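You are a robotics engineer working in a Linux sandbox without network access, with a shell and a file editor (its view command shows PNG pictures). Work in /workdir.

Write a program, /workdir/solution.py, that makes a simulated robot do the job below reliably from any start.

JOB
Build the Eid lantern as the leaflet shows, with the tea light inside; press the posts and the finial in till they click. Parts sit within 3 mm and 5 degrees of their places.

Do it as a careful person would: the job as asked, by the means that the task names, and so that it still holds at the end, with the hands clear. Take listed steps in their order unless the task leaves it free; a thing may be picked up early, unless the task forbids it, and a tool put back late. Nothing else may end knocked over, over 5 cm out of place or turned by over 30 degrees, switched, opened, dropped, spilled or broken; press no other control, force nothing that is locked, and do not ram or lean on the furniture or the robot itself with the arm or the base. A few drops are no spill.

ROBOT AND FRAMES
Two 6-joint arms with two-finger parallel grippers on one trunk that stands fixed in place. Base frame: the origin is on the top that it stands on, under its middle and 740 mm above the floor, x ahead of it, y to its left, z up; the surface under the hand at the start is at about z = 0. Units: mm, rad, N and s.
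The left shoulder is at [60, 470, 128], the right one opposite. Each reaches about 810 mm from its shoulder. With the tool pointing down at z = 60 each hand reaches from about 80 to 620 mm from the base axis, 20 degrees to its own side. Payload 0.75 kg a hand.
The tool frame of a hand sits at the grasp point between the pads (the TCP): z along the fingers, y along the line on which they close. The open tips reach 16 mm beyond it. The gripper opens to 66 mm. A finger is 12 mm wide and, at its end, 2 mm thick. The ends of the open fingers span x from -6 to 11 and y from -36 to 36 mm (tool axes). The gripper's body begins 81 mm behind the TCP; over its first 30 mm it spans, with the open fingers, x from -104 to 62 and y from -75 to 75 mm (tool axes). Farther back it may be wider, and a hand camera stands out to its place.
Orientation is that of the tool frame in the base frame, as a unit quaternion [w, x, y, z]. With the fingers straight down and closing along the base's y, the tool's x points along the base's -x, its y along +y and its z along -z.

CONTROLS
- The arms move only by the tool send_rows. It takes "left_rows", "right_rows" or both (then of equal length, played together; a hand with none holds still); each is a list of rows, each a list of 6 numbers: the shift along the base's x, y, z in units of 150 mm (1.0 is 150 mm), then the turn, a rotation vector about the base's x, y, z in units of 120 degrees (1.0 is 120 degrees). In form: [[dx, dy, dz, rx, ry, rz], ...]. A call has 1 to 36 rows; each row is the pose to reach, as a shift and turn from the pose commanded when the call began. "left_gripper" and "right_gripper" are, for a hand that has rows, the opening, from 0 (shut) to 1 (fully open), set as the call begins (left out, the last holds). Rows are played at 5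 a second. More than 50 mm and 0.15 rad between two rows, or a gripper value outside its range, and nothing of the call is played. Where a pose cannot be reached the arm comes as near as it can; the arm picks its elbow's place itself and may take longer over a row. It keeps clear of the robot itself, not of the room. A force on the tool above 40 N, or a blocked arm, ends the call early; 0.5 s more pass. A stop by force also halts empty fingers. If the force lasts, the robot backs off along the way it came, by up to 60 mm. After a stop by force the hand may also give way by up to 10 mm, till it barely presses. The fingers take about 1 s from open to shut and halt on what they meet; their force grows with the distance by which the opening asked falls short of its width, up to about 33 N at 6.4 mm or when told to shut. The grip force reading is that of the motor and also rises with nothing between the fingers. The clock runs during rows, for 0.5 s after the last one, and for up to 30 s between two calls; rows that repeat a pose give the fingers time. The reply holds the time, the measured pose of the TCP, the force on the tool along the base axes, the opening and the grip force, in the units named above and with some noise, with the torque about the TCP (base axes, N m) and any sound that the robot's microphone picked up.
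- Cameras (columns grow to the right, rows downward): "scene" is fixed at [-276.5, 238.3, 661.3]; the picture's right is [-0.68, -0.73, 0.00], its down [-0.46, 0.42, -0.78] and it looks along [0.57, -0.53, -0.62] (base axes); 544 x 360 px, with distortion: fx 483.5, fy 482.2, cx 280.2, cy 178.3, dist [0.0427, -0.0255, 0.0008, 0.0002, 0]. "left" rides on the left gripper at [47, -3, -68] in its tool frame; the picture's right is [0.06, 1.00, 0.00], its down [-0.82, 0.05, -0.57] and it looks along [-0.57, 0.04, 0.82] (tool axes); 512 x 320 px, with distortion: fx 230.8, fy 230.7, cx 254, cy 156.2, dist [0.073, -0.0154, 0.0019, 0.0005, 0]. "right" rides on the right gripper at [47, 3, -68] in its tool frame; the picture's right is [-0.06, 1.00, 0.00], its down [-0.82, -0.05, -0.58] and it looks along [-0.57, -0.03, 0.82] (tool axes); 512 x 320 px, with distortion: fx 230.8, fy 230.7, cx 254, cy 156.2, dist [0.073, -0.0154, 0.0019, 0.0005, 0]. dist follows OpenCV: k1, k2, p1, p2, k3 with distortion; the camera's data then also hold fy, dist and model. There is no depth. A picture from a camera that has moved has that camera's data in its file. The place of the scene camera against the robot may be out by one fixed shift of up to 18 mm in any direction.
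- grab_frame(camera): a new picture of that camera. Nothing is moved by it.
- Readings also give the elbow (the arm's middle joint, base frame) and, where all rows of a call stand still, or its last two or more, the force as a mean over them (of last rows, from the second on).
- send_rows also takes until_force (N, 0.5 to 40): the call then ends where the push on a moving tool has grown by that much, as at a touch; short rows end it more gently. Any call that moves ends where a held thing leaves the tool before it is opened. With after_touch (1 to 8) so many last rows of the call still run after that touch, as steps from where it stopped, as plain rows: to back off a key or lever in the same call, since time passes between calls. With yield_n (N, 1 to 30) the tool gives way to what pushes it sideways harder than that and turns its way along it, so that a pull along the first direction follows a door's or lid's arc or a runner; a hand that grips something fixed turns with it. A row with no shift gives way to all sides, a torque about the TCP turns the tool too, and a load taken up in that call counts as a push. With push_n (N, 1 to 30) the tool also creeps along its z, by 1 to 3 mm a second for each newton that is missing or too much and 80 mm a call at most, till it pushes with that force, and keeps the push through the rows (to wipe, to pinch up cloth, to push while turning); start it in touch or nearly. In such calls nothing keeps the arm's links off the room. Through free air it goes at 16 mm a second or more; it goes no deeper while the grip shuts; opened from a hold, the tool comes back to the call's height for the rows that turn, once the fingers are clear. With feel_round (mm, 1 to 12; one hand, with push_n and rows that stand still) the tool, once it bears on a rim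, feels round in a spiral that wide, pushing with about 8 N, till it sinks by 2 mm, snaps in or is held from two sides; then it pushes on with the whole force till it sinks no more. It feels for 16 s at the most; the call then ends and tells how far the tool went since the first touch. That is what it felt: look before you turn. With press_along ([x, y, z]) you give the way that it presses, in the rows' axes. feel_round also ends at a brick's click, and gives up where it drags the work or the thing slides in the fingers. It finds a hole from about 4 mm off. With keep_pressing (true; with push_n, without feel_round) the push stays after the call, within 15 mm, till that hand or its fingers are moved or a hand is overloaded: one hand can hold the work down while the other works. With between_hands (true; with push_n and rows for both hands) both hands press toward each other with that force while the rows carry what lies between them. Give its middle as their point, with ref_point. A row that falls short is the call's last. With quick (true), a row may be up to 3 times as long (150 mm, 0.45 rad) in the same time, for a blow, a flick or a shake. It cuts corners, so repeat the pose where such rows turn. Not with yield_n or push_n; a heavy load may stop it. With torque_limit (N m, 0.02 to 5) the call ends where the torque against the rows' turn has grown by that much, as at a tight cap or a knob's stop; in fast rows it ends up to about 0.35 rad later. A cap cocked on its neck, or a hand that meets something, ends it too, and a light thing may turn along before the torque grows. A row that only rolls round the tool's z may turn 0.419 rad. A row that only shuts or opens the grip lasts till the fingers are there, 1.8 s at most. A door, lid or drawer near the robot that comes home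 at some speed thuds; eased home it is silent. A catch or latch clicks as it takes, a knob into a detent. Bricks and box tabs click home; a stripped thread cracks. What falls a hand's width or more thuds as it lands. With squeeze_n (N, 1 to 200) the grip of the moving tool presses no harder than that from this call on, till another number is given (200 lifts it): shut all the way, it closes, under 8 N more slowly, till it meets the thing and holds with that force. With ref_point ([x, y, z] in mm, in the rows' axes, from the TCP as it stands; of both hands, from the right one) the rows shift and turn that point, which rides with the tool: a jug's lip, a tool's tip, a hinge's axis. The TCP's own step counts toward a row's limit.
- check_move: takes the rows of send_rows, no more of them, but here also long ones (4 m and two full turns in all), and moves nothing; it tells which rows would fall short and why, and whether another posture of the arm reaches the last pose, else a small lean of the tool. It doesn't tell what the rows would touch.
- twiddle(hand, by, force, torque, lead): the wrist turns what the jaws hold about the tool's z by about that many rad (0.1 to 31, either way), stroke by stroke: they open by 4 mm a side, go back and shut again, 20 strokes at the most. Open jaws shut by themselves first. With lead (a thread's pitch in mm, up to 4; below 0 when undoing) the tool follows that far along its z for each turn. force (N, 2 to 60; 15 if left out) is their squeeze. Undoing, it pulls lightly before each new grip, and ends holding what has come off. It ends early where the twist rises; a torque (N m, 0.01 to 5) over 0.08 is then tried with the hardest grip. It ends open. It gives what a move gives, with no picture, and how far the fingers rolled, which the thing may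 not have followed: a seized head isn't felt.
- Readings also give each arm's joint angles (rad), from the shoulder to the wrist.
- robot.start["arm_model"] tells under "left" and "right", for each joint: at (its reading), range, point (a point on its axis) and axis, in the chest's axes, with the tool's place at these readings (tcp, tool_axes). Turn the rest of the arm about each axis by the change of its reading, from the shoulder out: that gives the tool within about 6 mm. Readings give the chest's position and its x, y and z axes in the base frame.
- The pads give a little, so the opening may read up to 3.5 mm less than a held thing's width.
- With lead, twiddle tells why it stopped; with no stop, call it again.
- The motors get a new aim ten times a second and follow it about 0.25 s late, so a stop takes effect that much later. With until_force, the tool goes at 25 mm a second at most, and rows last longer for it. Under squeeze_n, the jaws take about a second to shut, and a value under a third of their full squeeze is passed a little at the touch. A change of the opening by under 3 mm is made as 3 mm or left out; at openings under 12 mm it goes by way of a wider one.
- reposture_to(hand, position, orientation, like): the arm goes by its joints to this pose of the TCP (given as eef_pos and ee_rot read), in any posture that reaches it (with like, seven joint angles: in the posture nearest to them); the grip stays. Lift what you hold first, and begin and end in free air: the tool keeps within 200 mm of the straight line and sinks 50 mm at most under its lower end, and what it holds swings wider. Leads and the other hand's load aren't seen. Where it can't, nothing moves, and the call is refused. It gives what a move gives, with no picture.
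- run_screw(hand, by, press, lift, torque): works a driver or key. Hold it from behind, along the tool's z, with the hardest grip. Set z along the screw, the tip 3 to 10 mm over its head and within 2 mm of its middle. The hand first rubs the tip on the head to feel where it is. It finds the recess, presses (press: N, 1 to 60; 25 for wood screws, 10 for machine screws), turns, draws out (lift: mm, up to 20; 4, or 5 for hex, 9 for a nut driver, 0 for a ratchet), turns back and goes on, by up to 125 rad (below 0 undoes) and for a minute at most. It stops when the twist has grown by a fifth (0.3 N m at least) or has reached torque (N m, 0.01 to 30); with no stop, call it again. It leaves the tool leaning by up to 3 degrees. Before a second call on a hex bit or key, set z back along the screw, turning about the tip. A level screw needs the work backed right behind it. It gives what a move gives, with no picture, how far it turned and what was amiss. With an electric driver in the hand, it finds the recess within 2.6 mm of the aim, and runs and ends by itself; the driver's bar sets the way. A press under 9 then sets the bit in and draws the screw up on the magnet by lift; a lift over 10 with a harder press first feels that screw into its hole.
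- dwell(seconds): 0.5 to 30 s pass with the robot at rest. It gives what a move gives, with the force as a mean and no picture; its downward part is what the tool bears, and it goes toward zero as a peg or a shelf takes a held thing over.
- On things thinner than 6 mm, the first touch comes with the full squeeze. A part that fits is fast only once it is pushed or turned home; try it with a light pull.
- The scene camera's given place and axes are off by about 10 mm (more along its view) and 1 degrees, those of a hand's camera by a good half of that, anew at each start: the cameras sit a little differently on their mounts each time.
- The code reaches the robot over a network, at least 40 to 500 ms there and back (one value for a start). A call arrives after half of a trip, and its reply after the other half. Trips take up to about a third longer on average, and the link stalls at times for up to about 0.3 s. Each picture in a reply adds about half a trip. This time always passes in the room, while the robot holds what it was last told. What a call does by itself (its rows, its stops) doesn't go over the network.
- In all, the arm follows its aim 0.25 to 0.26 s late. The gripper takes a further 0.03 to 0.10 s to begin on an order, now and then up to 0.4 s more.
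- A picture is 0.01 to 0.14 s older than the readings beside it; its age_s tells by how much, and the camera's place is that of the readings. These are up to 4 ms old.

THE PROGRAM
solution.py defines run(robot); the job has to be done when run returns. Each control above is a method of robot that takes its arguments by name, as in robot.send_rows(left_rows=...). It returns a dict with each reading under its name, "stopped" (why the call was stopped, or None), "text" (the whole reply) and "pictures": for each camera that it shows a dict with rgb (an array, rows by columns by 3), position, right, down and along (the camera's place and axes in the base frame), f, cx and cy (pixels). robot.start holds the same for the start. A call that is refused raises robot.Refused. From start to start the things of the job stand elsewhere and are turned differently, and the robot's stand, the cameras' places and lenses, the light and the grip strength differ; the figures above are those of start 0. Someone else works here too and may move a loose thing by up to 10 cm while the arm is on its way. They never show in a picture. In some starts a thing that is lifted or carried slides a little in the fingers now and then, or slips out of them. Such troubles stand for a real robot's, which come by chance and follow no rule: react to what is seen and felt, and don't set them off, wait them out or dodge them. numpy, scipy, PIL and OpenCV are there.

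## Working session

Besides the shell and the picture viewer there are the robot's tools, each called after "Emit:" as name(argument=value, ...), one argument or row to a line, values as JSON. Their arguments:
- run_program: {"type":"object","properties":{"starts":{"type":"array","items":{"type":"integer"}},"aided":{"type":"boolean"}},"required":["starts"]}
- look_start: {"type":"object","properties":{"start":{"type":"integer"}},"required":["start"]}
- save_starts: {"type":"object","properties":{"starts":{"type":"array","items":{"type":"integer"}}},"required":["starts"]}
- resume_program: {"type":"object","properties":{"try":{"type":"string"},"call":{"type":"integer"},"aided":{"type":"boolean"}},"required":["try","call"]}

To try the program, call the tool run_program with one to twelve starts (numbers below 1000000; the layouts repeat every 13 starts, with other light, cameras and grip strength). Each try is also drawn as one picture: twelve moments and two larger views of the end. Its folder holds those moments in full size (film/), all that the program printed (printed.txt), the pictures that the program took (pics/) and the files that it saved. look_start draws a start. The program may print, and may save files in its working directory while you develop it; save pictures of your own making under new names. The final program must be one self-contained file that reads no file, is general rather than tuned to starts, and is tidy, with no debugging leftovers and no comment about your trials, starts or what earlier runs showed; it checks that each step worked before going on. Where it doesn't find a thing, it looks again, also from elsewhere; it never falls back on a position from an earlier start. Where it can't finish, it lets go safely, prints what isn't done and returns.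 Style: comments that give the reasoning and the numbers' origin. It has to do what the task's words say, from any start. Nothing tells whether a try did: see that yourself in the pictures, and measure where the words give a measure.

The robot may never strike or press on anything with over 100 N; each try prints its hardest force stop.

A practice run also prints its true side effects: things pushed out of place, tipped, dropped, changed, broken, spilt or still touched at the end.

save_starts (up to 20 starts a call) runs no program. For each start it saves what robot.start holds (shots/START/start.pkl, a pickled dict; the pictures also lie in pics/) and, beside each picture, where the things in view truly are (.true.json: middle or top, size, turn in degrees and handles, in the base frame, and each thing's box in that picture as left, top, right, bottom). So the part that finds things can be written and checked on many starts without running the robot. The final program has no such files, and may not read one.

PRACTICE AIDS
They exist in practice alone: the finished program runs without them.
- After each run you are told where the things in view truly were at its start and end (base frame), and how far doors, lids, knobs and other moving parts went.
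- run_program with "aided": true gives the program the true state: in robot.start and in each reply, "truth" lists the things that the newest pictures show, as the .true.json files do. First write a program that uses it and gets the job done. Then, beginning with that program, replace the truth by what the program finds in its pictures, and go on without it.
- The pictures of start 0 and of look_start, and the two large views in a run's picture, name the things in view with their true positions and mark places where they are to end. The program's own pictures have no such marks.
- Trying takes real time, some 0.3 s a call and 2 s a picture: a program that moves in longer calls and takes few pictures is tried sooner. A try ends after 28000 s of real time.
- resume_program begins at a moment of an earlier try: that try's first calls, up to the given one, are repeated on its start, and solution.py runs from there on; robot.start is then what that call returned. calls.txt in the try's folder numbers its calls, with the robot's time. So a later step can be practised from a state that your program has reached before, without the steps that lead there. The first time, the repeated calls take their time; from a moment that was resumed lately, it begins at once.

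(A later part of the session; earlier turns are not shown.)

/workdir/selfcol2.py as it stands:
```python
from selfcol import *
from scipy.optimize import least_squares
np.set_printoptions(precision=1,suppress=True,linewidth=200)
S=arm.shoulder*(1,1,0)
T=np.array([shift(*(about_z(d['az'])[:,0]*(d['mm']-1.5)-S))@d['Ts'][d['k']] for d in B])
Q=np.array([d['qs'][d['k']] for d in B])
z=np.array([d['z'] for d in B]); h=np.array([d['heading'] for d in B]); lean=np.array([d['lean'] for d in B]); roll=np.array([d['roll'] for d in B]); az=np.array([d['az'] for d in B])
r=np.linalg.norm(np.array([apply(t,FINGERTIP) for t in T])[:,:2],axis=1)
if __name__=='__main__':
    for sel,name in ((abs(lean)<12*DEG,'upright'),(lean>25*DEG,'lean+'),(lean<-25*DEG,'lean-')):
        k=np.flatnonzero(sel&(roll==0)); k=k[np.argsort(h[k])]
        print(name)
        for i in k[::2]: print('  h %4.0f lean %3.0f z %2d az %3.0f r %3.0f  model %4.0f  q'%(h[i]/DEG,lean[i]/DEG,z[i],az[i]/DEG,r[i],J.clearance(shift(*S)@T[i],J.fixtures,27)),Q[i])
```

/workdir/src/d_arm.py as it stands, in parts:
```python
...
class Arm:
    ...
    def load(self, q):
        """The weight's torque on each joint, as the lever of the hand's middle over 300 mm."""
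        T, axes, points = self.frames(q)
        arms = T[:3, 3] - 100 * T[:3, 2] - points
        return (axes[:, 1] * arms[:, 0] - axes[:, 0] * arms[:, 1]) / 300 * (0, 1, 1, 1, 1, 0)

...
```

```bash
cd /workdir && cat src/a_head.py src/d_arm.py; cat devhooks.py
```

```text
"""Builds the Eid lantern with the right arm, in the leaflet's order: four posts into the base, the tea light,
the purple panels, the green ones, the roof, and the finial with its crescent parallel to the green panels.

The arm's readings are out by millimetres and degrees, and the parts have about a millimetre of play. So the
hand's camera leads: edge models of the parts are fitted to its pictures, and one filter learns from them
where the things are, how the held part sits in the fingers, and what the arm's errors are. The base stays
where it stands, and the left arm only gets out of the way.
"""
import contextlib
import itertools
import re

import cv2
import numpy as np
from scipy.spatial import ConvexHull
from scipy.spatial.transform import Rotation


# ---------------------------------------------------------------- rigid motions (4 x 4, mm and rad)

X, Y, Z = np.eye(3)
DEG = np.pi / 180
QUARTERS = np.arange(4) * 90 * DEG
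HALVES = QUARTERS[::2]
ALL_ROUND = np.arange(24) * 15 * DEG


def pose(R=None, p=(0, 0, 0)):
    T = np.eye(4)
    if R is not None:
        T[:3, :3] = R
    T[:3, 3] = p
    return T


def shift(x=0.0, y=0.0, z=0.0):
    return pose(p=(x, y, z))


def turn(rotvec):
    return pose(cv2.Rodrigues(np.array(rotvec, float))[0])


def flat(x, y, yaw, z=0.0):
    """An upright pose."""
    return shift(x, y, z) @ turn(Z * yaw)


def nudge(v):
    """The pose for six numbers: a shift and a rotation vector."""
    return pose(turn(v[3:6])[:3, :3], v[:3])


def six(T):
    return np.r_[T[:3, 3], Rotation.from_matrix(T[:3, :3]).as_rotvec()]


def inv(T):
    return pose(T[:3, :3].T, -T[:3, :3].T @ T[:3, 3])


def apply(T, points):
    return np.asarray(points, float) @ T[:3, :3].T + T[:3, 3]


def unit(v):
    return v / np.maximum(np.linalg.norm(v, axis=-1, keepdims=True), 1e-12)


def wrap(angle, period=2 * np.pi):
    return (angle + period / 2) % period - period / 2


def yaw_of(T):
    return np.arctan2(T[1, 0] - T[0, 1], T[0, 0] + T[1, 1])


def tilt_of(T):
    return np.arccos(np.clip(T[2, 2], -1, 1))


def gap(A, B):
    """The shift and the rotation vector, in the outer frame's axes, that take pose A to pose B."""
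    return np.r_[B[:3, 3] - A[:3, 3], Rotation.from_matrix(B[:3, :3] @ A[:3, :3].T).as_rotvec()]


def moved(T, v):
    """The reverse of gap()."""
    return pose(turn(v[3:])[:3, :3] @ T[:3, :3], T[:3, 3] + v[:3])


# ---------------------------------------------------------------- the arm

class Trouble(Exception):
    """A step did not work; the text says what was seen or felt."""


class Lost(Exception):
    """A part has left the fingers, or is not seen where it was put."""


    """A thing is not found from any view, so there is no use in trying on."""


def about_z(angle):
    c, s = np.cos(angle), np.sin(angle)
    return np.array([[c, -s, 0], [s, c, 0], [0, 0, 1]])


def about_y(angle):
    c, s = np.cos(angle), np.sin(angle)
    return np.array([[c, 0, s], [0, 1, 0], [-s, 0, c]])


def aimed(heading, lean=0.0, roll=0.0):
    """Fingers down, the camera looking toward `heading`; `lean` swings the tips that way, `roll` sideways."""
    return pose(about_z(heading)) @ turn(X * roll) @ pose(about_y(np.pi - lean))


def eased(rows):
    """Shares of a way for about that many full-speed rows, starting and ending gently."""
    n = int(np.ceil(rows))
    weights = np.ones(max(n, 1)) if n < 3 else np.r_[0.3, 0.7, np.ones(n - 2), 0.7, 0.3]
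    return np.cumsum(weights) / weights.sum()


class Arm:
    """One arm: waist, shoulder, elbow, forearm roll, wrist pitch and wrist roll, all 0 when it points up.

    Poses handed in and out are true ones: the readings corrected by `errors`, which the pictures teach.
    """

    # A joint comes to rest off its aim by droop and by friction against the way it came, each with a
    # part that grows with the joint's load. These are first guesses (rad); every free move refines them.
    LAG = np.array([[0, -6, 0, 0], [3, 3, 13, -13], [0, 0, 9, -7], [-1, -2, 0, 0], [2, -3, 0, 0], [0, -4, 0, 0]]) * 1e-3
    LAG_SPREAD = np.array([3, 3, 5, 4]) * 1e-3
    LAG_SCATTER = 2.5e-3
    # N m per rad, from pressing on the table.
    STIFFNESS = np.array([43, 265, 227, 78, 37, 10.4])
    # Joint zero errors (6), sag of joints 2 to 5 under their load (4), the hand's seat (6).
    ERROR_SPREAD = np.r_[0.2 * DEG, [1.5 * DEG] * 2, [3 * DEG] * 3, [0.6 * DEG] * 4, 1.5, 1.5, 2.5, [0.3 * DEG] * 3]

    def __init__(self, robot, side):
        self.robot, self.side = robot, side
        model = robot.start["arm_model"][side]
        _, shoulder, _, elbow, _, wrist, _ = np.array(model["point"])
        self.shoulder = shoulder + robot.start["chest position"]
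        self.upper, self.fore = np.linalg.norm(elbow - shoulder), np.linalg.norm(wrist - elbow)
        self.hand = np.linalg.norm(model["tcp"] - wrist)
        outward = unit((wrist - shoulder) * (1, 1, 0))
        self.crook = np.arctan2((elbow - shoulder) @ outward, (elbow - shoulder)[2]) - model["at"][1]
        # Kept 0.08 rad off the stops, and off the straight elbow, where the arm loses its way out.
        self.limits = np.delete(model["range"], 2, 0) + (0.08, -0.08)
        self.limits[2, 0] = 0.5
        self.errors = np.zeros(len(self.ERROR_SPREAD))
        self.lag, self.lag_cov = self.LAG.copy(), np.tile(np.diag(self.LAG_SPREAD ** 2), (6, 1, 1))
        self.way = np.zeros(6)
        self._take(robot.start)
        self.aim = self.q.copy()
        self.gains, self.mount, self._mounts = 1.0, None, []
        self.clicks, self.stopped, self.holding, self.adrift = 0, None, 0, True

    # ---- kinematics

    def frames(self, q):
        """The read pose of the tool, the joints' axes and a point on each."""
        waist = about_z(q[0])
        elbow = self.shoulder + waist @ about_y(q[1] + self.crook)[:, 2] * self.upper
        forearm = waist @ about_y(q[1] + q[2])
        wrist = elbow + forearm[:, 2] * self.fore
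        rolled = forearm @ about_z(q[3])
        R = rolled @ about_y(q[4]) @ about_z(q[5])
        axes = np.array([Z, waist[:, 1], waist[:, 1], forearm[:, 2], rolled[:, 1], R[:, 2]])
        points = np.array([self.shoulder, self.shoulder, elbow, wrist, wrist, wrist])
        return pose(R, wrist + R[:, 2] * self.hand), axes, points

    def load(self, q):
        """The weight's torque on each joint, as the lever of the hand's middle over 300 mm."""
        T, axes, points = self.frames(q)
        arms = T[:3, 3] - 100 * T[:3, 2] - points
        return (axes[:, 1] * arms[:, 0] - axes[:, 0] * arms[:, 1]) / 300 * (0, 1, 1, 1, 1, 0)

    def inverse(self, T):
        """The joints for a read pose, with the wrist bent the way that it is; None if out of reach."""
        x, y, z = T[:3, 3] - T[:3, 2] * self.hand - self.shoulder
        span, a, b = np.linalg.norm((x, y, z)), self.upper, self.fore
        if not abs(a - b) < span < a + b:
            return None
        waist, slant = np.arctan2(y, x), np.arctan2(np.hypot(x, y), z)
        shoulder = slant - np.arccos((a * a + span * span - b * b) / (2 * a * span)) - self.crook
        forearm = slant + np.arccos((b * b + span * span - a * a) / (2 * b * span))
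        W = (about_z(waist) @ about_y(forearm)).T @ T[:3, :3]
        s = np.copysign(1, self.posture[5])
        return np.array([waist, shoulder, forearm - shoulder, np.arctan2(s * W[1, 2], s * W[0, 2]),
                         s * tilt_of(W), np.arctan2(s * W[2, 1], -s * W[2, 0])])

    def tool(self, q=None, errors=None):
        """The true pose of the tool."""
        q, errors = self.q if q is None else q, self.errors if errors is None else errors
        return self.frames(q + errors[:6] + np.r_[0, errors[6:10], 0] * self.load(q))[0] @ nudge(errors[10:])

    def joints_for(self, T, near=None):
        """The readings at which the tool is truly at T; None if the arm can't get there."""
        q = self.q if near is None else near
        for _ in range(4):
            q = self.inverse(T @ inv(self.tool(q)) @ self.frames(q)[0])
            if q is None:
                return None
        # With the wrist nearly straight, its two rolling joints would have to swing wildly.
        return q if ((q > self.limits[:, 0]) & (q < self.limits[:, 1])).all() and abs(q[4]) > 0.3 else None

    # ---- moving

    def _take(self, reply):
        w, x, y, z = reply[self.side + "_ee_rot"]
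        self.read = pose(Rotation.from_quat([x, y, z, w]).as_matrix(), reply[self.side + "_eef_pos"])
        self.posture = [float(angle) for angle in reply[self.side + "_joint angles"]]
        self.q = self.inverse(self.read)
        self.opening = reply[self.side + "_opening"]
        self.force = np.array(reply.get(self.side + "_mean force", reply[self.side + "_ft_force"]))

    def wake(self):
        """Rows count from the commanded pose, which is unknown at the start and after a stop. One small
        absolute move, in free air, makes it known. Where that is refused, the lag learns the offset."""
        T = shift(z=10) @ self.read
        if self.adrift and self.inverse(T) is not None:
            x, y, z, w = Rotation.from_matrix(T[:3, :3]).as_quat()
            with contextlib.suppress(self.robot.Refused):
                self._take(self.robot.reposture_to(hand=self.side, position=T[:3, 3].tolist(),
                                                   orientation=[w, x, y, z], like=self.posture))
                self.aim, self.way = self.inverse(T), np.zeros(6)
        self.adrift = False

    def _rows(self, aims):
        begin, units = self.frames(self.aim)[0], np.repeat([150, 120 * DEG], 3)
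        return {self.side + "_rows": [(gap(begin, self.frames(aim)[0]) / units).tolist() for aim in aims]}

    def balks(self, path, passing=0):
        """Whether the robot says that it would fall short on a way of joints, after the first `passing` of them."""
        aims = [q - self.lag_at(q, np.zeros(6)) for q in path]
        try:
            short = self.robot.check_move(**self._rows(aims))["text"].partition("(")[0]
        except self.robot.Refused:
            return False
        return any(int(row) > passing for row in re.findall(r"\d+", short))

    def send(self, aims, opening=None, **options):
        """Play joint aims as rows. Returns False if the robot ended the call early."""
        if opening is not None:
            options[self.side + "_gripper"] = float(np.clip(opening / 66, 0, 1))
            self.holding = 0
        aims = self._filled(aims)
        for first in range(0, len(aims), 36):
            chunk = aims[first:first + 36]
            try:
                reply = self.robot.send_rows(**self._rows(chunk), **options)
            except self.robot.Refused as refusal:
                raise Trouble(f"a move was refused ({refusal})")
            self._take(reply)
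            heard = reply["text"].partition("heard")[2]
            self.clicks += heard.count("snap") + heard.count("click") - heard.count("pop")
            self.stopped, self.aim = reply["stopped"], np.array(chunk[-1])
            if "out of reach" in reply["text"]:
                self.stopped = self.stopped or "out of reach"
            if self.stopped:
                self.aim, self.way, self.adrift = self.q.copy(), np.zeros(6), True
            if self.opening < self.holding / 3:
                self.holding = 0
                raise Lost("the part has left the fingers")
            if self.stopped:
                return False
        return True

    def _filled(self, aims):
        """Put rows in between where two aims are farther apart than a row may be (50 mm, 0.15 rad)."""
        rows, last = [], self.aim
        for aim in aims:
            step = gap(self.frames(last)[0], self.frames(aim)[0])
            shares = np.linalg.norm(step[:3]) / 46, np.linalg.norm(step[3:]) / 0.14, abs(aim - last).max() / 0.2
            n = int(max(shares)) + 1
            rows += [last + (aim - last) * k / n for k in range(1, n + 1)]
            last = aim
        return rows

    def _terms(self, q, way):
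        load = self.load(q)
        return np.c_[np.ones(6), way, load, way * abs(load)]

    def lag_at(self, q, way):
        return (self.lag * self._terms(q, way)).sum(1)

    def follow(self, path, opening=None, free=True):
        """Lead the joints through `path`, each aim ahead by what that joint needs in its direction."""
        aims, last, way, run = [], self.q, self.way.copy(), np.zeros(6)
        for q in path:
            # A joint is turned round only for 1.5 mrad or more; less is lost in the scatter.
            going = (np.abs(q - last) > 1.5e-3) | ((q - last) * way > 0)
            now = np.where(going, np.sign(q - last), way)
            run = np.where(now == way, run, 0) + going * np.abs(q - last)
            way, last = now, np.where(going, q, last)
            aims.append(last - self.lag_at(last, way))
        self.way = way
        if not self.send(aims + aims[-1:], opening):
            return False
        terms = self._terms(self.q, way)
        surprise = self.q - self.aim - self.lag_at(self.q, way)
        for j in np.flatnonzero((run > 0.015) & (np.abs(surprise) < 0.02) & (free and not self.adrift)):
            gain = self.lag_cov[j] @ terms[j] / (terms[j] @ self.lag_cov[j] @ terms[j] + self.LAG_SCATTER ** 2)
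            self.lag[j] += gain * surprise[j]
            self.lag_cov[j] += 0.002 * np.diag(self.LAG_SPREAD ** 2) - np.outer(gain, terms[j] @ self.lag_cov[j])
        return True

    def arc_to(self, goal, speed=45.0, start=None):
        """The joints along a way to the joints `goal`, all turning at once, at up to `speed` mm a row."""
        start = self.q if start is None else start
        probe = [self.frames(start + (goal - start) * s)[0] for s in np.linspace(0, 1, 9)]
        steps = np.array([gap(a, b) for a, b in zip(probe, probe[1:])])
        shifts, turns = np.linalg.norm(steps[:, :3], axis=1), np.linalg.norm(steps[:, 3:], axis=1)
        return [start + (goal - start) * s for s in eased(8 * max(shifts.max() / speed, turns.max() / 0.135))]

    def line_to(self, T, speed=20.0, start=None):
        """The joints along a straight way to T; None if the arm can't keep to it."""
        path = [self.q if start is None else start]
        here = self.tool(path[0])
        step = gap(here, T)
        for s in eased(max(np.linalg.norm(step[:3]) / speed, np.linalg.norm(step[3:]) / 0.1)):
            path.append(self.joints_for(moved(here, step * s), path[-1]))
            if path[-1] is None:
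                return None
        return path[1:]

    def straight(self, T, speed=20.0, opening=None, free=True):
        path = self.line_to(T, speed)
        if path is None:
            raise Trouble(f"the hand cannot reach {T[:3, 3].round()}")
        return self.follow(path, opening, free)

    def inch(self, down, aside=(0, 0), rows=1):
        """A small step down, and as far aside as shoulder and elbow can go without turning round.

        Turns of the commanded pose arrive in lumps of about 10 mrad and a joint that turns round is
        uncertain by a millimetre, while a plain shift with loaded joints is followed to 0.4 mm."""
        command = self.frames(self.aim)[0]
        outward = about_z(self.q[0])[:, 0]
        across = np.cross(Z, outward)
        aside = np.r_[aside, 0]

        def change(step):
            return self.inverse(shift(*step) @ command) - self.aim
        sinking, reaching = change(-Z * down)[1:3], change(outward * (aside @ outward))[1:3]
        share = min([1.0] + [-0.9 * s / r for s, r in zip(sinking, reaching) if s * r < 0])
        step = -Z * down + outward * (aside @ outward) * share
        sideways = aside @ across
        if abs(sideways) > 0.25:
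            way = self.way.copy()
            way[0] = np.sign(sideways)
            slack = abs(self.q - self.aim - self.lag_at(self.q, way))[0] if way[0] != self.way[0] else 0
            radius = (command[:3, 3] - self.shoulder) @ outward
            step, self.way = step + across * (sideways + 0.8 * way[0] * slack * radius), way
        return self.send([self.aim + change(step * k / rows) for k in range(1, rows + 1)] + [self.aim + change(step)])

    def funnel(self, point, goal, step=3.0, give=2.5):
        """Sink till `point` (tool frame) is at `goal`, steering on the way; returns whether it got there.

        Free steps come out a quarter short at worst, and their force varies by 3 N. So it counts as held up
        once the force has grown by 7 N, or by 2 N with the steps short by `give` mm more."""
        missing, behind, least = goal - apply(self.tool(), point), 0, self.force[2]
        for _ in range(int(-missing[2] / (0.75 * step)) + 5):
            down = min(step, -missing[2])
            if down < 0.6:
                return True
            if not self.inch(down, 0.9 * missing[:2], 1 + int(down / 5)):
                break
            before, missing = missing[2], goal - apply(self.tool(), point)
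            behind, least = max(behind + 0.75 * down - (missing[2] - before), 0), min(least, self.force[2])
            if self.force[2] - least > (2 if behind > give else 7):
                break
        return False

    def push(self, point, newtons):
        """Press straight down through `point` (tool frame). A shift of the command would also push
        sideways, so each joint is aimed past its reading by just the torque that the force needs."""
        _, axes, points = self.frames(self.q)
        torque = np.cross(axes, apply(self.read, point) - points) @ (-Z * newtons) / 1000
        self.way = np.where(np.abs(torque) > 0.05 * newtons, np.sign(torque), 0)
        aim = self.q - self.lag_at(self.q, self.way) + torque / self.STIFFNESS
        return self.send([(self.aim + aim) / 2, aim, aim, aim])

    def relax(self, ramp=2):
        """Take the force off without moving: each aim goes to the middle of its joint's slack."""
        self.way = np.zeros(6)
        aim = self.q - self.lag_at(self.q, self.way)
        return self.send(list(np.linspace(self.aim, aim, ramp + 1)[1:]) + [aim])

    def grip(self, opening):
        """The fingers take a second from open to shut, and may begin half a second late."""
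        self.send([self.aim] * (3 + int(5 * abs(opening - self.opening) / 66)), opening)
        self.holding = 0 if opening else self.opening

    # ---- seeing

    def look(self):
        """A picture from this hand, with the joints at which it was taken."""
        picture = Picture(self.robot.grab_frame(camera=self.side)["pictures"][self.side], self.gains)
        # The camera's pose is given with more digits than the tool's, so it tells the joints better.
        self._mounts.append(six(inv(self.read) @ picture.read))
        self.nominal_mount = nudge(np.mean(self._mounts, 0))
        self.q = picture.q = self.inverse(picture.read @ inv(self.nominal_mount))
        picture.opening = self.opening
        return picture

    def camera(self, picture, errors=None):
        return self.tool(picture.q, errors) @ self.mount


# ======== development only
import pickle, os, time, traceback, copy
np.set_printoptions(precision=2, suppress=True, linewidth=200)
class Rec:
    def __init__(s, robot): s.r=robot; s.start=robot.start; s.Refused=robot.Refused; s.n=0; s.last=None; s.truth=robot.start.get('truth'); s.t=0; s.npic=0
    def watch(s):
        seen=s.__dict__.setdefault('seen',{})
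        for t in s.truth:
            if any(k in t['name'] for k in ('base','rack','roof','tea','finial','board')):
                c=np.array(t['centre']); old=seen.get(t['name']); J=DEV['job']
                held=J is not None and J.held is not None and J.held.name.split()[0] in t['name']
                if old is not None and not held and not old[1] and np.linalg.norm(c-old[0])>8: log('!! MOVED',t['name'],old[0],'->',c,'yaw',t['yaw'],'tilt',t['tilt'])
                seen[t['name']]=(c,held)
    def __getattr__(s,name):
        if name.startswith('__'): raise AttributeError(name)
        def call(**kw):
            s.n+=1; r=getattr(s.r,name)(**kw)
            if r.get('truth'):
                s.truth=r['truth']; s.watch()
            if name=='grab_frame': s.npic+=1
            s.t=r.get('t',s.t); s.last=r
            return r
        return call
LOG=open('log.txt','w'); DEV={'verbose':True,'draw':True,'job':None,'point':None}
def log(*a): print(*a,file=LOG,flush=True)
def hook(cls,name):
    def deco(f):
        old=getattr(cls,name)
        setattr(cls,name,lambda s,*a,**k:f(old,s,*a,**k))
    return deco
def rel(J):
    """held thing against the base, else the tool in the world"""
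    if J is None: return ''
    if J.held is not None and J.base.pose is not None:
        T=inv(J.base.pose)@J.world.where(J.held); v=six(turn(Z*-(yaw_of(T)-wrap(yaw_of(T),np.pi/2)))@T)
        return 'held %s %s'%(T[:3,3],v[3:]/DEG)
    return 'tool %s'%J.arm.tool()[:3,3].round(1)
@hook(Arm,'send')
def _(old,s,aims,opening=None,**k):
    import sys
    try: ok=old(s,aims,opening,**k)
    except Lost:
        log('%3d %6.1f !! LOST'%(s.robot.n,s.robot.t),DEV['job'].held and DEV['job'].held.name,rel(DEV['job']),'o%.1f'%s.opening,s.stopped,s.robot.last['text'].partition('heard')[2][:40]); raise
    r=s.robot.last
    extra=[l for l in r['text'].split('\n') if not l.startswith(('t:','left_','right_','chest','right joints'))]
    f=sys._getframe(2); who=f.f_code.co_name
    if who=='follow': who=f.f_back.f_code.co_name
    if s.side=='right': log('%3d %6.1f %-8s'%(s.robot.n,s.robot.t,who),rel(DEV['job']),'F',s.force.round(1),'o%.1f'%s.opening,s.stopped or '',' '.join(extra)[:200])
    return ok
def overlay(fit,pic,scale=2):
    im=(255*np.clip(pic.rgb/255,0,1)**0.75).astype(np.uint8)[:,:,::-1]
    im=cv2.resize(im,None,fx=scale,fy=scale,interpolation=cv2.INTER_CUBIC)
    for i,m in fit.marks.items():
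        if not len(m.points) or m.picture is not pic: continue
        T=fit.items[i][2]; g,w=m.choose(T,1.5); uv=pic.project(apply(T,m.points))
        for p,ww in zip(uv,w):
            cv2.circle(im,tuple(int(v) for v in ((p+0.5)*scale-0.5)*16),12,(0,255,0) if ww>0.15 else (0,0,255),-1,cv2.LINE_AA,4)
    return im
def state(J):
    W=J.world; idx=lambda o: None if o is None else 'arm' if o is J.arm else W.things.index(o)
    return copy.deepcopy(dict(arm={k:v for k,v in J.arm.__dict__.items() if k!='robot'},cov=W.cov,last_q=W.last_q,leaflet=J.leaflet,held=idx(J.held),
        things=[(t.name,t.pose,idx(t.on)) for t in W.things],extra={k:v for k,v in J.__dict__.items() if k in ('fixtures',)},seats=[(idx(t),idx(s.on),s.pose,s.turns,s.rim) for t,s in J.seats.items()],homes=[(idx(t),idx(s.on),s.pose,s.turns,s.rim) for t,s in J.homes.items()]))
def restore(J,st):
    st=copy.deepcopy(st); W=J.world; J.arm.__dict__.update(st['arm']); W.cov,W.last_q,J.leaflet=np.pad(st['cov'],(0,len(W.cov)-len(st['cov']))),st['last_q'],st['leaflet']
    ref=lambda i: None if i is None else J.arm if i=='arm' else W.things[i]
    for t,(name,T,on) in zip(W.things,st['things']):
        t.name,t.pose,t.on=name,T,ref(on)
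        if 'panel' in name: t.shape=PANELS[name.split()[0]]
    J.held=ref(st['held']); J.__dict__.update(st['extra']); J.seats={ref(t):Seat(ref(o),*r) for t,o,*r in st.get('seats',[])}; J.homes={ref(t):Seat(ref(o),*r) for t,o,*r in st.get('homes',[])}
def checkpoint(J,tag):
    n=J.robot.n; pickle.dump(state(J),open('cp_%s.pkl'%tag,'wb')); log('== checkpoint',tag,'call',n,'t',J.robot.t)
@hook(World,'fit')
def _(old,s,pic,wanted,*a,**k):
    fit=old(s,pic,wanted,*a,**k); DEV['fit']=fit
    return fit
@hook(Bench,'study')
def _(old,s,pic,*needed):
    n=s.robot.n; before=rel(s); held=None if s.held is None else s.held.pose.copy()
    fresh=s.robot.last is not None and 'pictures' in s.robot.last and not hasattr(pic,'n'); pic.n=n
    if DEV['draw'] and fresh and s.finial.pose is not None:
        p=copy.copy(pic); p._maps={}; p.rgb=pic.rgb.astype(np.float16)
        pickle.dump((state(s),p.__dict__,[s.world.things.index(t) for t in needed]),open('look_%03d.pkl'%n,'wb'))
    missing=old(s,pic,*needed); fit=DEV['fit']
    if s.finial.pose is not None:
        log('%3d   look'%n,' '.join('%s %.2f/%d'%(t.name[:6],fit.shares[t],fit.counts[t]) for t in fit.shares if fit.counts[t]),'s%.1f'%fit.surprise,
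            'MISSING %s'%[t.name for t in missing] if missing else '','' if held is None else 'grip %s'%(gap(held,s.held.pose)*[1,1,1,57.3,57.3,57.3]),'->',rel(s))
        if DEV['draw']: cv2.imwrite('fit_%03d.jpg'%n,overlay(fit,pic))
    return missing
@hook(Handling,'follow_slide')
def _(old,s,pic):
    a=s.held.pose; old(s,pic)
    if s.held.pose is not a: log('%3d   !! SLIDE'%s.robot.n,s.held.name,gap(a,s.held.pose)*[1,1,1,57.3,57.3,57.3])
@hook(Bench,'search')
def _(old,s,thing,*a,**k):
    log('%3d   !! SEARCH'%s.robot.n,thing.name); r=old(s,thing,*a,**k); log('   found',thing.name,six(s.world.where(thing))*[1,1,1,57.3,57.3,57.3]); return r
@hook(Handling,'sits')
def _(old,s,part,*a,**k):
    ok=old(s,part,*a,**k); log('  seated' if ok else '  !! NOT seated',part.name,six(inv(s.seats[part].pose)@part.pose)*[1,1,1,57.3,57.3,57.3]); return ok
@hook(Trouble,'__init__')
def _(old,s,*a):
    old(s,*a); log('   !! %s'%type(s).__name__,*a)
@hook(Lost,'__init__')
def _(old,s,*a):
    old(s,*a)
    if 'fingers' not in a[0]: log('   !! Lost',*a)
@hook(Handling,'shove')
def _(old,s,part):
    log('   !! SHOVE',part.name,part.pose[:3,3]); old(s,part); log('   shoved to',part.pose[:3,3])
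def begin(robot,resume=None):
    J=Job(Rec(robot)); DEV['job']=J
    if resume:
        st=pickle.load(open(resume,'rb')); restore(J,st[0] if isinstance(st,tuple) else st)
    return J
@hook(Arm,'balks')
def _(old,s,path,*a):
    b=old(s,path,*a); DEV['asks']=DEV.get('asks',0)+1
    if DEV['verbose']: log('%3d %6.1f ask %s'%(s.robot.n,s.robot.t,'pose' if a else 'route'),s.tool(path[-1])[:3,3].round(),'NO '+s.robot.last['text'][28:130] if b else 'yes')
    return b
```

Emit:
look_start(
  start=43,
)

```text
t: 0.0
left_eef_pos: [393.9, 468.6, 201.9]
left_ee_rot: [-0.011, -0.001, 1.0, 0.001]
left_ft_force: [0.4, -0.8, -0.8]
left_wrist_torque: [-0.03, 0.02, 0.04]
left_opening: 66.0
left_grip_force: 0.0
left_joint angles: [0.005, -0.066, 0.0, 1.735, -0.002, 1.494, 0.005]
left_elbow: [100.0, 469.8, 431.0]
right_eef_pos: [307.2, -283.6, 331.3]
right_ee_rot: [-0.008, -0.003, 1.0, -0.005]
right_ft_force: [0.7, -0.6, -0.9]
right_wrist_torque: [-0.04, 0.01, -0.01]
right_opening: 66.0
right_grip_force: 0.1
right_joint angles: [0.646, -0.098, 0.0, 1.333, 0.0, 1.925, 0.641]
right_elbow: [84.2, -452.0, 431.8]
chest position: [0.0, -0.2, 127.9]
chest axes: [[1.0, 0.0004, 0.0], [-0.0004, 1.0, 0.0], [0.0, 0.0, 1.0]]
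pictures: runs/069_start43/pics/000_scene.png, runs/069_start43/pics/000_right.png, runs/069_start43/pics/000_left.png
```

```bash
cd /workdir && cat src/c_shapes.py; ls runs | tail -30
```

```text
# ---------------------------------------------------------------- the things (mm, measured in close-up pictures)

def finger_shape(side):
    """One finger in the tool frame, with its tip's inner face on y = 0: a wedge and its wide root."""
    def points(*p):
        return np.array(p, float) * (1, side, 1)
    near, far, outer = points((9.1, -0.2, 12.9), (-0.8, -0.2, 12.9), (9.1, 1.6, 12.9))
    outer_back, far_back = points((18.6, 22.6, -35), (-18.3, 4.7, -35))
    shape = Shape().line(outer, outer_back, (1, 0, -0.3), -side * Y, "black")
    shape.line(far, far_back, (0, -side, -0.3), X, "black").line(near, far, (0, -side, -0.3), -Z, "black")
    shape.solid(points((9, 0, 12.8), (-0.7, 0, 12.8), (9, 1.5, 12.8), (-0.7, 1.5, 12.8),
                       (19.5, 5.3, -40), (19.5, 24.6, -40), (-30, 8.3, -68), (-30, 34, -68)))
    return shape.solid(points(*[(x, y, z) for x, z in ((19.5, -40), (25, -44), (27, -54), (22, -66), (0, -66))
                                for y in (6, 27)]))


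FINGERS = [(side, finger_shape(side)) for side in (1, -1)]
FINGERTIP = np.array([4.2, 0, 12.9])
# The gripper's body as the task gives it, a wider part behind it up to the wrist, and the camera.
HAND = (Shape().solid(square(83, -81, 75, (-21, 0)) + square(83, -111, 75, (-21, 0)))
        .solid(square(90, -111, 80, (-20, 0)) + square(60, -230, 60))
        .solid(square(25, -52, 25, (50, 0)) + square(25, -111, 25, (50, 0))))


def fingers_in(picture, camera_in_tool, opening, wanted=False):
    return [(picture, shape, inv(camera_in_tool) @ shift(y=side * opening / 2), wanted) for side, shape in FINGERS]


def find_mount(pictures, nominal):
    """The camera's true place on the hand, from the outline of the fully open fingers.

    A fit that begins too far off settles on each finger's long edge alone, which is 55 % of the outline. So it
    is begun from ever farther places (mm, camera axes) till both fingers are met all round."""
    def scene(x):
        return [item for p in pictures for item in fingers_in(p, nominal @ nudge(x), 66.0, True)]
    cov = np.diag(np.square([4, 4, 9] + [0.5 * DEG] * 3))
    places = itertools.product((0, -7, 7), (0, -6, 6, -12, 12), (0, -12, 12, -24, 24))
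    for place in sorted(places, key=lambda p: np.linalg.norm(np.divide(p, (4, 4, 9)))):
        fit = Fit(scene, cov, [*place, 0, 0, 0], 30)
        if np.reshape(list(fit.found.values()), (-1, len(FINGERS))).mean(0).min() > 0.75:
            return nominal @ nudge(fit.x)
    raise Trouble("the hand's camera does not show the fingers")


BASE_TOP, BOARD_TOP = 18.0, 8.0
SOCKETS = [shift(42 * sx, 42 * sy, BASE_TOP) for sx, sy in ((1, 1), (1, -1), (-1, 1), (-1, -1))]
POST_LENGTH, PEG_LENGTH = 100.0, 12.0
POST_TOP = BASE_TOP + POST_LENGTH
PANEL_WIDTH, PANEL_HEIGHT, PANEL_THICKNESS = 75.0, 97.0, 2.0
TEA_LIGHT_HEIGHT, RING_HEIGHT = 16.0, 4.0
COLLAR_TOP, EAVE_DEPTH, FINIAL_PEG = 62.0, 7.0, 9.8
RACK_DEPTH = 13.0
RACK_POSTS = [shift(x, y, 21) for y in (-40, -95) for x in (28, -28)]
RACK_PANELS = [shift(0, y, 8) for y in (12, 46, 80, 114)]


def base_shape():
    shape = Shape().stack([square(57, 0), square(57, BASE_TOP)], [None, "green", "green"])
    for socket in SOCKETS:
        mouth = apply(socket, square(7.1, 0))
        for a, b in zip(mouth, np.roll(mouth, -1, 0)):
            shape.line(a, b, Z, np.cross(unit(b - a), Z), "green")
    top = BASE_TOP + RING_HEIGHT
    ring = [circle(23.1, BASE_TOP), circle(23.1, top), circle(19.8, top), circle(19.8, BASE_TOP)]
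    shape.stack(ring, [None, "gold", "gold", "gold", None], hides=False)
    shape.patch("green", np.vstack([border(square(52, BASE_TOP)), circle(31, BASE_TOP)]))
    shape.patch("green", border(square(66, BASE_TOP / 2)), -1)
    return shape.patch("gold", circle(21.5, top), 0.7).patch("gold", circle(8, top), -0.5).lying(90 * DEG)


def post_shape():
    """16 mm square with a groove 3 wide and 4 deep in each face, on a wooden peg; the origin is at its shoulder."""
    face = np.array([(7.9, -7.9, 0), (7.9, -1.5, 0), (4, -1.5, 0), (4, 1.5, 0), (7.9, 1.5, 0)])
    outline = np.vstack([apply(turn(Z * k * np.pi / 2), face) for k in range(4)])
    shape = Shape(0.65).stack([outline, outline + POST_LENGTH * Z], ["gold"] * 3, hides=False)
    for half, at in [(4, (0, 0))] + [(3.2, (4.7 * sx, 4.7 * sy)) for sx in (1, -1) for sy in (1, -1)]:
        shape.solid(square(half, 0, at=at) + square(half, POST_LENGTH, at=at))
    shape.patch("gold", [(x, y, 25) for x in range(-30, 31, 5) for y in (-4, 0, 4)]).lying(np.pi)
    return shape.stack([square(6, -PEG_LENGTH), square(6, 0)], ["wood", "wood", None])


def rack_shape():
    """A felt board with two wooden blocks, one for the posts and one for the panels."""
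    shape = Shape().stack([square(62.5, z, 135) for z in (0, 7.7)], [None, "wood", "felt"])
    blocks = [(44.8, (0, -67.5)), (63.9, (0, 63))]
    for half, at in blocks:
        shape.stack([square(45.9, z, half, at) for z in (7.7, 21)], ["wood"] * 3)
    shape.patch("felt", np.vstack([border(square(55, 7.7, 129)), border(square(40, 7.7, 8, (0, -122)))]))
    shape.patch("felt", border(square(71, 4, 143)), -1)
    shape.patch("felt", np.vstack([border(square(36, 21, half - 9, at)) for half, at in blocks]), -1)
    return shape.patch("gold", np.vstack([apply(at, square(4, 50)) for at in RACK_POSTS]), 0.3)


def board_shape():
    """The felt board on which the small parts came, with a wooden holder."""
    shape = Shape(0.4).stack([square(75, z, 115) for z in (0, BOARD_TOP)], [None, "wood", "felt"])
    shape.stack([square(17.5, z, at=(40, -85)) for z in (BOARD_TOP, 20)], ["wood"] * 3)
    shape.patch("felt", border(square(69, BOARD_TOP, 109))).patch("felt", border(square(83, 4, 123)), -1)
    return shape.patch("felt", border(square(10, 20, at=(40, -85))), -0.3)


def panel_shape(colour):
    """Printed on both faces (x across, z up from its foot), with white cut edges."""
    low, high = (square(PANEL_WIDTH / 2, z, PANEL_THICKNESS / 2) for z in (0, PANEL_HEIGHT))
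    walls = [([low[i], low[(i + 1) % 4], high[(i + 1) % 4], high[i]], ("card" if i % 2 else colour))
             for i in range(4)]
    return Shape(0.3, 7.0).mesh(walls + [(low[::-1], "card"), (high, "card")], True).solid(low + high)


def tea_light_shape():
    top = TEA_LIGHT_HEIGHT
    shape = Shape().stack([circle(19, 0), circle(19, top)], ["white"] * 3, creases=True)
    flame = [circle(r, z, 12) for r, z in ((2.5, top), (4.4, 22), (4.2, 27), (0.7, 35.7))]
    shape.stack(flame, [None, "gold", "gold", "gold", None])
    shape.patch("white", np.vstack([circle(11, top), circle(15, top)])).patch("white", circle(29, top / 2), -1)
    return shape.patch("gold", circle(1.5, 25, 4), 0.3).lying(0)


def roof_shape():
    """A green pyramid with a gold collar round the finial's hole. Its gold eave fits over the posts
    like a lid, with 1.5 mm of play."""
    shape = Shape().stack([square(57, 0), square(57, 11), square(53.1, 11), square(15.5, 42.5)],
                          [None, "gold", "gold", "green", None], creases=True)
    collar = [circle(14.1, 42.5), circle(14.1, COLLAR_TOP), circle(4.2, COLLAR_TOP), circle(4.2, 52)]
    shape.stack(collar, ["green", "gold", "gold", "any", None], hides=False, creases=True)
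    shape.solid(np.vstack(collar[:2]))
    shape.patch("gold", circle(9, COLLAR_TOP)).patch("gold", border(square(55, 11)), 0.5)
    return shape.patch("green", border(square(46, 17))).patch("green", border(square(64, 11)), -1).lying(90 * DEG)


def finial_shape():
    """A round-tipped peg under a barrel, and on it a crescent in the x-z plane; the origin is at its shoulder."""
    profile = ((1.5, -9.8), (3.2, -8.4), (4, -6), (4, 0), (9, 0), (9, 13.5), (3, 16.5))
    shape = Shape(0.45).stack([circle(r, z, 20) for r, z in profile], ["gold"] * 7 + [None])
    outer = [(11.7 * np.sin(a), 28 - 11.7 * np.cos(a)) for a in np.linspace(-126, 126, 17) * DEG]
    inner = [(9 * np.sin(a), 32.8 - 9 * np.cos(a)) for a in np.linspace(-103, 103, 17) * DEG]
    # Each ring is one cut across the crescent, from horn to horn.
    cuts = [[(xo, -1.5, zo), (xo, 1.5, zo), (xi, 1.5, zi), (xi, -1.5, zi)] for (xo, zo), (xi, zi) in zip(outer, inner)]
    shape.stack(cuts, ["gold"] * 18)
    # It lies with its crescent level, toward +x and 2 degrees down.
    shape.patch("gold", [(x, y, 13) for x in (2, 7, 12) for y in (-5, 0, 5)] + [(19, y, 10) for y in (-4, 0, 4)])
    shape.patch("gold", [(x, y, 10) for x in (-5, 24, 29) for y in ((0,) if x < 0 else (-9.5, 9.5))], 0.3)
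    shape.patch("gold", border(square(32, 8, 18, (12, 0))), -1.5)
    level = pose(np.array([Y, Z, X]).T, (0, 0, 9.4))
    # After a fall the crescent may also stand on its rim, 6 degrees up.
    rest, on_rim = level @ turn(X * 2 * DEG), level @ turn(X * -6 * DEG) @ turn(Z * 90 * DEG)
    about_face = flat(22, 0, np.pi)
    return shape.lying(2 * np.pi, rest, [about_face @ rest, on_rim, about_face @ on_rim])


BASE, POST, RACK, TEA_LIGHT = base_shape(), post_shape(), rack_shape(), tea_light_shape()
BOARD, ROOF, FINIAL = board_shape(), roof_shape(), finial_shape()
PANELS = {colour: panel_shape(colour) for colour in ("purple", "green")}
061_start125
061_start127
061_start128
061_start129
062_start3001
062_start3002
062_start3003
062_start3004
062_start3005
062_start3006
062_start3007
062_start3008
062_start3009
062_start3010
062_start3011
062_start3012
063_start3007
063_start3011
064_start3007
065_start3007
066_start3007
068_start134
068_start147
068_start160
068_start173
068_start3007
068_start43
068_start56
068_start95
069_start43
```

View /workdir/runs/069_start43/pics/000_scene.png

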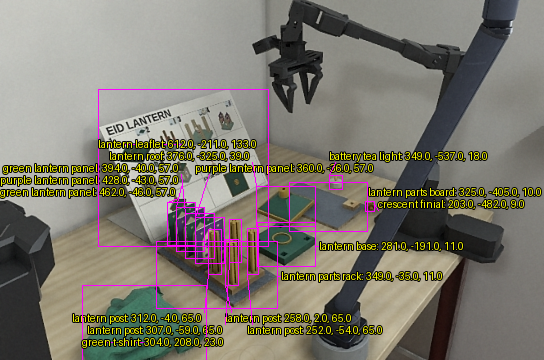

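```bash
cd /workdir && ls runs/068_start43 | head -50; ls shots/134/pics; cat shots/134/pics/000_scene.true.json | python3 -c "
import json,sys
d=json.load(sys.stdin)
for t in (d if isinstance(d,list) else d.get('things',d)): print(t)" | cut -c1-260
```

```text
calls.txt
film
film.png
fit_012.jpg
fit_035.jpg
fit_063.jpg
log.txt
look_035.pkl
look_063.pkl
pics
printed.txt
solution.py
000_left.json
000_left.png
000_left.true.json
000_right.json
000_right.png
000_right.true.json
000_scene.json
000_scene.png
000_scene.true.json
{'name': 'lantern base', 'centre': [281.0, -191.0, 11.0], 'size': [114.0, 114.0, 22.0], 'yaw': 177.0, 'tilt': 0, 'foot_top_z': [0.0, 22.0], 'box': [246, 158, 311, 223]}
{'name': 'green lantern panel', 'centre': [462.0, -46.0, 57.0], 'size': [75.0, 2.0, 97.0], 'yaw': -96.0, 'tilt': 2, 'foot_top_z': [8.0, 105.0], 'box': [215, 77, 252, 103]}
{'name': 'purple lantern panel', 'centre': [428.0, -43.0, 57.0], 'size': [75.0, 2.0, 97.0], 'yaw': -96.0, 'tilt': 2, 'foot_top_z': [8.0, 105.0], 'box': [209, 91, 247, 117]}
{'name': 'purple lantern panel', 'centre': [360.0, -36.0, 57.0], 'size': [75.0, 2.0, 97.0], 'yaw': -96.0, 'tilt': 2, 'foot_top_z': [8.0, 105.0], 'box': [209, 124, 236, 144]}
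{'name': 'green lantern panel', 'centre': [394.0, -40.0, 57.0], 'size': [75.0, 2.0, 97.0], 'yaw': -96.0, 'tilt': 2, 'foot_top_z': [8.0, 105.0], 'box': [202, 106, 241, 130]}
{'name': 'battery tea light', 'centre': [349.0, -537.0, 18.0], 'size': [38.0, 38.0, 36.0], 'yaw': -109.0, 'tilt': 0, 'foot_top_z': [0.0, 36.0]}
{'name': 'lantern roof', 'centre': [376.0, -325.0, 39.0], 'size': [114.0, 114.0, 62.0], 'yaw': -88.0, 'tilt': 8, 'foot_top_z': [0.0, 77.0], 'box': [319, 134, 380, 193]}
{'name': 'lantern post', 'centre': [258.0, 2.0, 65.0], 'size': [16.0, 16.0, 112.0], 'yaw': -96.0, 'tilt': 0, 'foot_top_z': [9.0, 121.0], 'box': [175, 163, 194, 183]}
{'name': 'lantern post', 'centre': [252.0, -54.0, 65.0], 'size': [16.0, 16.0, 112.0], 'yaw': -96.0, 'tilt': 0, 'foot_top_z': [9.0, 121.0], 'box': [202, 172, 219, 191]}
{'name': 'lantern post', 'centre': [312.0, -4.0, 65.0], 'size': [16.0, 16.0, 112.0], 'yaw': -96.0, 'tilt': 0, 'foot_top_z': [9.0, 121.0], 'box': [197, 151, 204, 160]}
{'name': 'lantern post', 'centre': [307.0, -59.0, 65.0], 'size': [16.0, 16.0, 112.0], 'yaw': -96.0, 'tilt': 0, 'foot_top_z': [9.0, 121.0], 'box': [211, 146, 228, 168]}
{'name': 'crescent finial', 'centre': [203.0, -482.0, 9.0], 'size': [23.0, 18.0, 45.0], 'yaw': 40.0, 'tilt': 92, 'foot_top_z': [-3.0, 20.0], 'box': [394, 249, 416, 264]}
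{'name': 'lantern parts rack', 'centre': [349.0, -35.0, 11.0], 'size': [125.0, 270.0, 21.0], 'yaw': -96.0, 'tilt': 0, 'foot_top_z': [0.0, 21.0], 'box': [169, 83, 265, 210]}
{'name': 'lantern parts board', 'centre': [325.0, -405.0, 10.0], 'size': [150.0, 230.0, 20.0], 'yaw': -90.0, 'tilt': 0, 'foot_top_z': [0.0, 20.0], 'box': [333, 143, 415, 255]}
{'name': 'green t-shirt', 'centre': [304.0, 208.0, 23.0], 'corners': [[206.0, 131.0, 14.0], [359.0, 108.0, 23.0], [409.0, 200.0, 2.0], [263.0, 321.0, 5.0]], 'top_z': 60.0, 'own_corners': [[215.0, 188.0, 2.0], [285.0, 129.0, 15.0], [359.0, 120.0, 11.0], [269.0,
{'name': 'lantern leaflet', 'centre': [612.0, -211.0, 133.0], 'size': [420.0, 193.0, 265.0], 'yaw': -92.0, 'tilt': 0, 'foot_top_z': [0.0, 265.0], 'box': [223, -6, 456, 115]}
```

```bash
cd /workdir && cat relook.py | head -40; cat runs/068_start43/log.txt | cut -c1-200 | head -60
```

```text
from dev import *
import os
_c=os.getcwd(); os.chdir('/workdir/tmp'); exec(open('/workdir/devhooks.py').read().split("@hook(Arm,'send')")[0]); 
_h=open('/workdir/devhooks.py').read(); exec(_h[_h.index('def overlay'):_h.index("@hook(World,'fit')")]); os.chdir(_c)
def load(f):
    st,pd,need=pickle.load(open(f,'rb'))
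    n=int(f.split('_start')[1].split('/')[0]); J=Job(Fake(n if os.path.exists(f'/workdir/shots/{n}') else n%13)); restore(J,st)
    p=Picture.__new__(Picture); p.__dict__=pd; p.rgb=p.rgb.astype(np.float32)
    return J,p,[J.world.things[i] for i in need]
if __name__=='__main__':
    ims=[]; x0,y0,x1,y1,sc=map(int,sys.argv[1].split(','))
    for f in sys.argv[2:]:
        J,p,need=load(f); fit=J.world.fit([p],J.with_load(*need))
        print(f[-7:-4],' '.join('%s %.2f/%d'%(t.name[:6],fit.shares[t],fit.counts[t]) for t in fit.shares if fit.counts[t]),'s%.1f'%fit.surprise)
        ims.append(overlay(fit,p,sc)[y0*sc:y1*sc,x0*sc:x1*sc])
    sheet(ims,'/workdir/tmp/s.png',min(len(ims),max(1,1600//((x1-x0)*sc))),1)
  2    3.7 survey   tool [ 299.5 -401.1  286.9] F [1.8 0.4 1.1] o66.0  
  5    7.0 survey   tool [ 149.5 -220.4  281.5] F [1.3 1.2 1.8] o66.0  
  7    8.9 survey   tool [ 271.6 -219.7  278.6] F [-2.5 -2.  -1.6] o66.0  
  9   10.8 survey   tool [ 379.8 -221.2  269.4] F [-4.  -2.  -2.3] o66.0  
 11   13.7 survey   tool [290.1 -99.8 260.1] F [-2.4 -3.3 -2.5] o66.0  
 12   look finial 0.88/78 s1.4   -> tool [ 292.3 -104.7  256.3]
 12   look finial 0.91/74 s0.3   -> tool [ 292.4 -104.7  256.3]
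 12   look board 0.92/118 s0.8   -> tool [ 292.  -104.6  257.5]
 12   look board 0.95/78 s1.0   -> tool [ 291.8 -104.7  257.5]
 13   13.7 ask pose [ 199. -489.   12.] NO  row 10, 11 (row 10: the arm would meet the robot's body; short by 29.0 mm and 0.0 rad; no clear postu
 14   13.7 ask pose [ 199. -489.   12.] NO  row 9, 10, 11 (row 9: the arm would meet the robot's body; short by 4.0 mm and 0.0 rad; no clear post
   !! Trouble the hand finds no way to take the finial
   !! SHOVE finial [ 189.65 -474.55    8.18]
 14   !! SEARCH finial
 16   34.1 travel   tool [ 300.3 -539.9  270.3] F [ 2.1 -1.1  0.6] o66.0  
 18   38.6 travel   tool [ 219.6 -329.5  289.7] F [1.4 2.3 0.8] o66.0  
 20   43.5 travel   tool [ 316.  -473.7  251.2] F [-0.2 -0.1  0.5] o66.0  
 22   46.6 travel   tool [ 254.6 -362.9  250.5] F [ 2.3 -0.4  1.3] o66.0  
   found finial [ 189.02 -473.95    8.42   89.6    28.23   31.91]
   shoved to [ 189.02 -473.95    8.42]
 24   46.6 ask pose [ 199. -488.   12.] NO  row 10, 11 (row 10: the arm would meet the robot's body; short by 28.0 mm and 0.0 rad; no clear postu
 25   46.6 ask pose [ 198. -489.   12.] NO  row 9, 10, 11 (row 9: the arm would meet the robot's body; short by 5.0 mm and 0.0 rad; no clear post
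   !! Trouble the hand finds no way to take the finial
   !! SHOVE finial [ 189.02 -473.95    8.42]
 26   46.6 ask pose [ 181. -450.   16.] NO  row 9, 10, 11 (row 9: the arm would meet the robot's body; short by 20.0 mm and 0.0 rad; no clear pos
 27   46.6 ask pose [ 181. -458.   16.] NO  row 9, 10, 11 (row 9: the arm would meet the robot's body; short by 22.0 mm and 0.0 rad; no clear pos
 27   !! SEARCH finial
   found finial [ 189.33 -474.21    7.66   89.28   29.12   30.65]
   shoved to [ 189.33 -474.21    7.66]
 29   46.6 ask pose [ 199. -489.   11.] NO  row 10, 11 (row 10: the arm would meet the robot's body; short by 30.0 mm and 0.0 rad; no clear postu
 30   46.6 ask pose [ 198. -489.   11.] NO  row 9, 10, 11 (row 9: the arm would meet the robot's body; short by 5.0 mm and 0.0 rad; no clear post
   !! Trouble the hand finds no way to take the finial
   !! SHOVE finial [ 189.33 -474.21    7.66]
 30   !! SEARCH finial
   found finial [ 189.31 -475.63    3.72   89.11   29.77   29.63]
   shoved to [ 189.31 -475.63    3.72]
   !! Trouble the hand finds no way to take the finial
   !! SHOVE finial [ 189.31 -475.63    3.72]
 32   46.6 ask pose [ 234. -500.   10.] yes
 33   46.6 ask route [ 238. -500.   45.] yes
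 34   71.9 travel   tool [ 239.5 -500.8   45.9] F [1.  0.7 1.4] o0.0  
 35   look finial 0.70/105 s2.9   -> tool [ 240.9 -502.7   46.2]
 36   73.3 straight tool [ 240.6 -498.8   21.9] F [-0.1 -0.5  0.8] o0.0  
 37   74.2 inch     tool [ 240.4 -497.7   18.9] F [0.7 0.6 0.6] o0.0  
 38   75.2 inch     tool [ 239.9 -498.1   16.4] F [2.  0.1 7.2] o0.0  
 39   76.2 inch     tool [ 239.9 -498.1   16.3] F [ 0.4 -0.7 13. ] o0.0  
 40   77.3 relax    tool [ 239.9 -498.1   16.4] F [ 0.9 -1.2  4.5] o0.0  
 41   78.3 straight tool [ 237.4 -497.1   18.1] F [-0.4 -0.1 -0.3] o0.0  
!! MOVED crescent finial [ 203. -482.    9.] -> [ 173. -474.    8.] yaw 11.0 tilt 92
 42   80.5 straight tool [ 191.4 -484.8   19.3] F [ 2.3 -0.9 -0.2] o0.0  
 43   82.3 rise     tool [ 189.6 -484.3   63.3] F [-0.2 -0.8 -2.1] o0.0  
 43   !! SEARCH finial
   found finial [ 163.08 -463.85    6.02   92.85   -0.23   28.12]
   shoved to [ 163.08 -463.85    6.02]
 45   82.3 ask pose [ 169. -480.   10.] NO  row 10, 11 (row 10: the arm would meet the robot's body; short by 28.0 mm and 0.0 rad; another postur
 46   82.3 ask pose [ 167. -472.   12.] NO  row 9, 10, 11 (row 9: the arm would meet the robot's body; short by 4.0 mm and 0.0 rad; no clear post
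 47   82.3 ask pose [ 168. -473.   12.] NO  row 10, 11 (row 10: the arm would meet the robot's body; short by 26.0 mm and 0.0 rad; another postur
   !! Trouble the hand finds no way to take the finial
   !! SHOVE finial [ 163.08 -463.85    6.02]
 48   82.3 ask pose [ 164. -439.   11.] NO  row 9, 10, 11 (row 9: the arm would meet the robot's body; short by 13.0 mm and 0.0 rad; no clear pos
```

```bash
cd /workdir && cat x_check.py; cat selfcol3.py | head -60
```

```text
def run(robot):
    J=begin(robot); J.survey(); J.plan(); arm=J.arm; W=J.world; DEV['verbose']=False
    rng=np.random.default_rng(1)
    for t in (J.base,J.rack,J.roof,J.board): t.pose=shift(x=900)@t.pose
    for n in range(130):
        part,grip,anyhow=(J.finial,FINIAL_GRIP,FINIAL_ANYHOW) if n<100 else (J.tea_light,TEA_LIGHT_GRIP,TEA_LIGHT_ANYHOW)
        J.finial.pose=J.tea_light.pose=shift(x=1000)
        az=rng.uniform(-40,95)*DEG; r=rng.uniform(138,160); yaw=rng.uniform(-180,180)*DEG
        p=arm.shoulder[:2]+r*about_z(az)[:2,0]
        part.pose=flat(*p,yaw+az)@(shift(x=-12.6) if n<100 else np.eye(4))@part.shape.rest
        a0=DEV.get('asks',0); res='none'
        if J.way_to(part,grip,part.pose) is not None: res='regular'
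        else:
            for room in (4,1.5,-1):
                if J.way_to(part,anyhow,part.pose,room=room) is not None: res='anyhow %s'%room; break
            else:
                if J.way_to_shove(part): res='shove'
        log('CASE',part.name,'az %3.0f r %3.0f yaw %4.0f'%(az/DEG,r,yaw/DEG),res,'asks',DEV.get('asks',0)-a0)
from selfcol2 import *
import sys
def cyl(P,R,H):
    a=np.hypot(P[...,0],P[...,1])-R; b=P[...,2]-H
    return np.hypot(np.maximum(a,0),np.maximum(b,0))+np.minimum(np.maximum(a,b),0)
def dist(x,T,nc,soft=0):
    c=x[:2*nc].reshape(-1,2); s=x[2*nc:].reshape(-1,4)
    P=np.einsum('nij,kj->nki',T[:,:3,:3],s[:,:3])+T[:,None,:3,3]
    d=np.stack([cyl(P,*k)-s[:,3] for k in c],-1).reshape(len(T),-1)
    if soft: m=d.min(1); return m-soft*np.log(np.exp(-(d-m[:,None])/soft).sum(1))
    return d.min(1)
if __name__=='__main__':
  rng=np.random.default_rng(int(sys.argv[1]))
  for trial in range(3):
    s0=np.array([(0,0,0,15),(0,0,-40,25),(0,55,-85,25),(0,-55,-85,25),(50,0,-80,30),(-70,0,-100,25),(0,0,-130,40),(0,0,-200,35),(0,25,-50,20),(0,-25,-50,20),(-50,40,-100,20),(-50,-40,-100,20)],float)
    x=np.r_[100,20,70,80,50,150,(s0+rng.normal(0,6,s0.shape)).ravel()]; x0=x.copy()
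    for soft in (6,3,1,0.3):
        x=least_squares(lambda x:np.r_[dist(x,T,3,soft),0.02*(x-x0)],x,loss='soft_l1',f_scale=2,max_nfev=40).x
    e=dist(x,T,3); print(np.percentile(e,[0,1,5,25,50,75,95,99,100]),e.std()); print(x[:6]); print(x[6:].reshape(-1,4))
    for a in range(-50,100,15): k=(az>a*DEG)&(az<(a+15)*DEG); print(a,e[k].mean().round(1),e[k].std().round(1),end=' | ')
    print()
```

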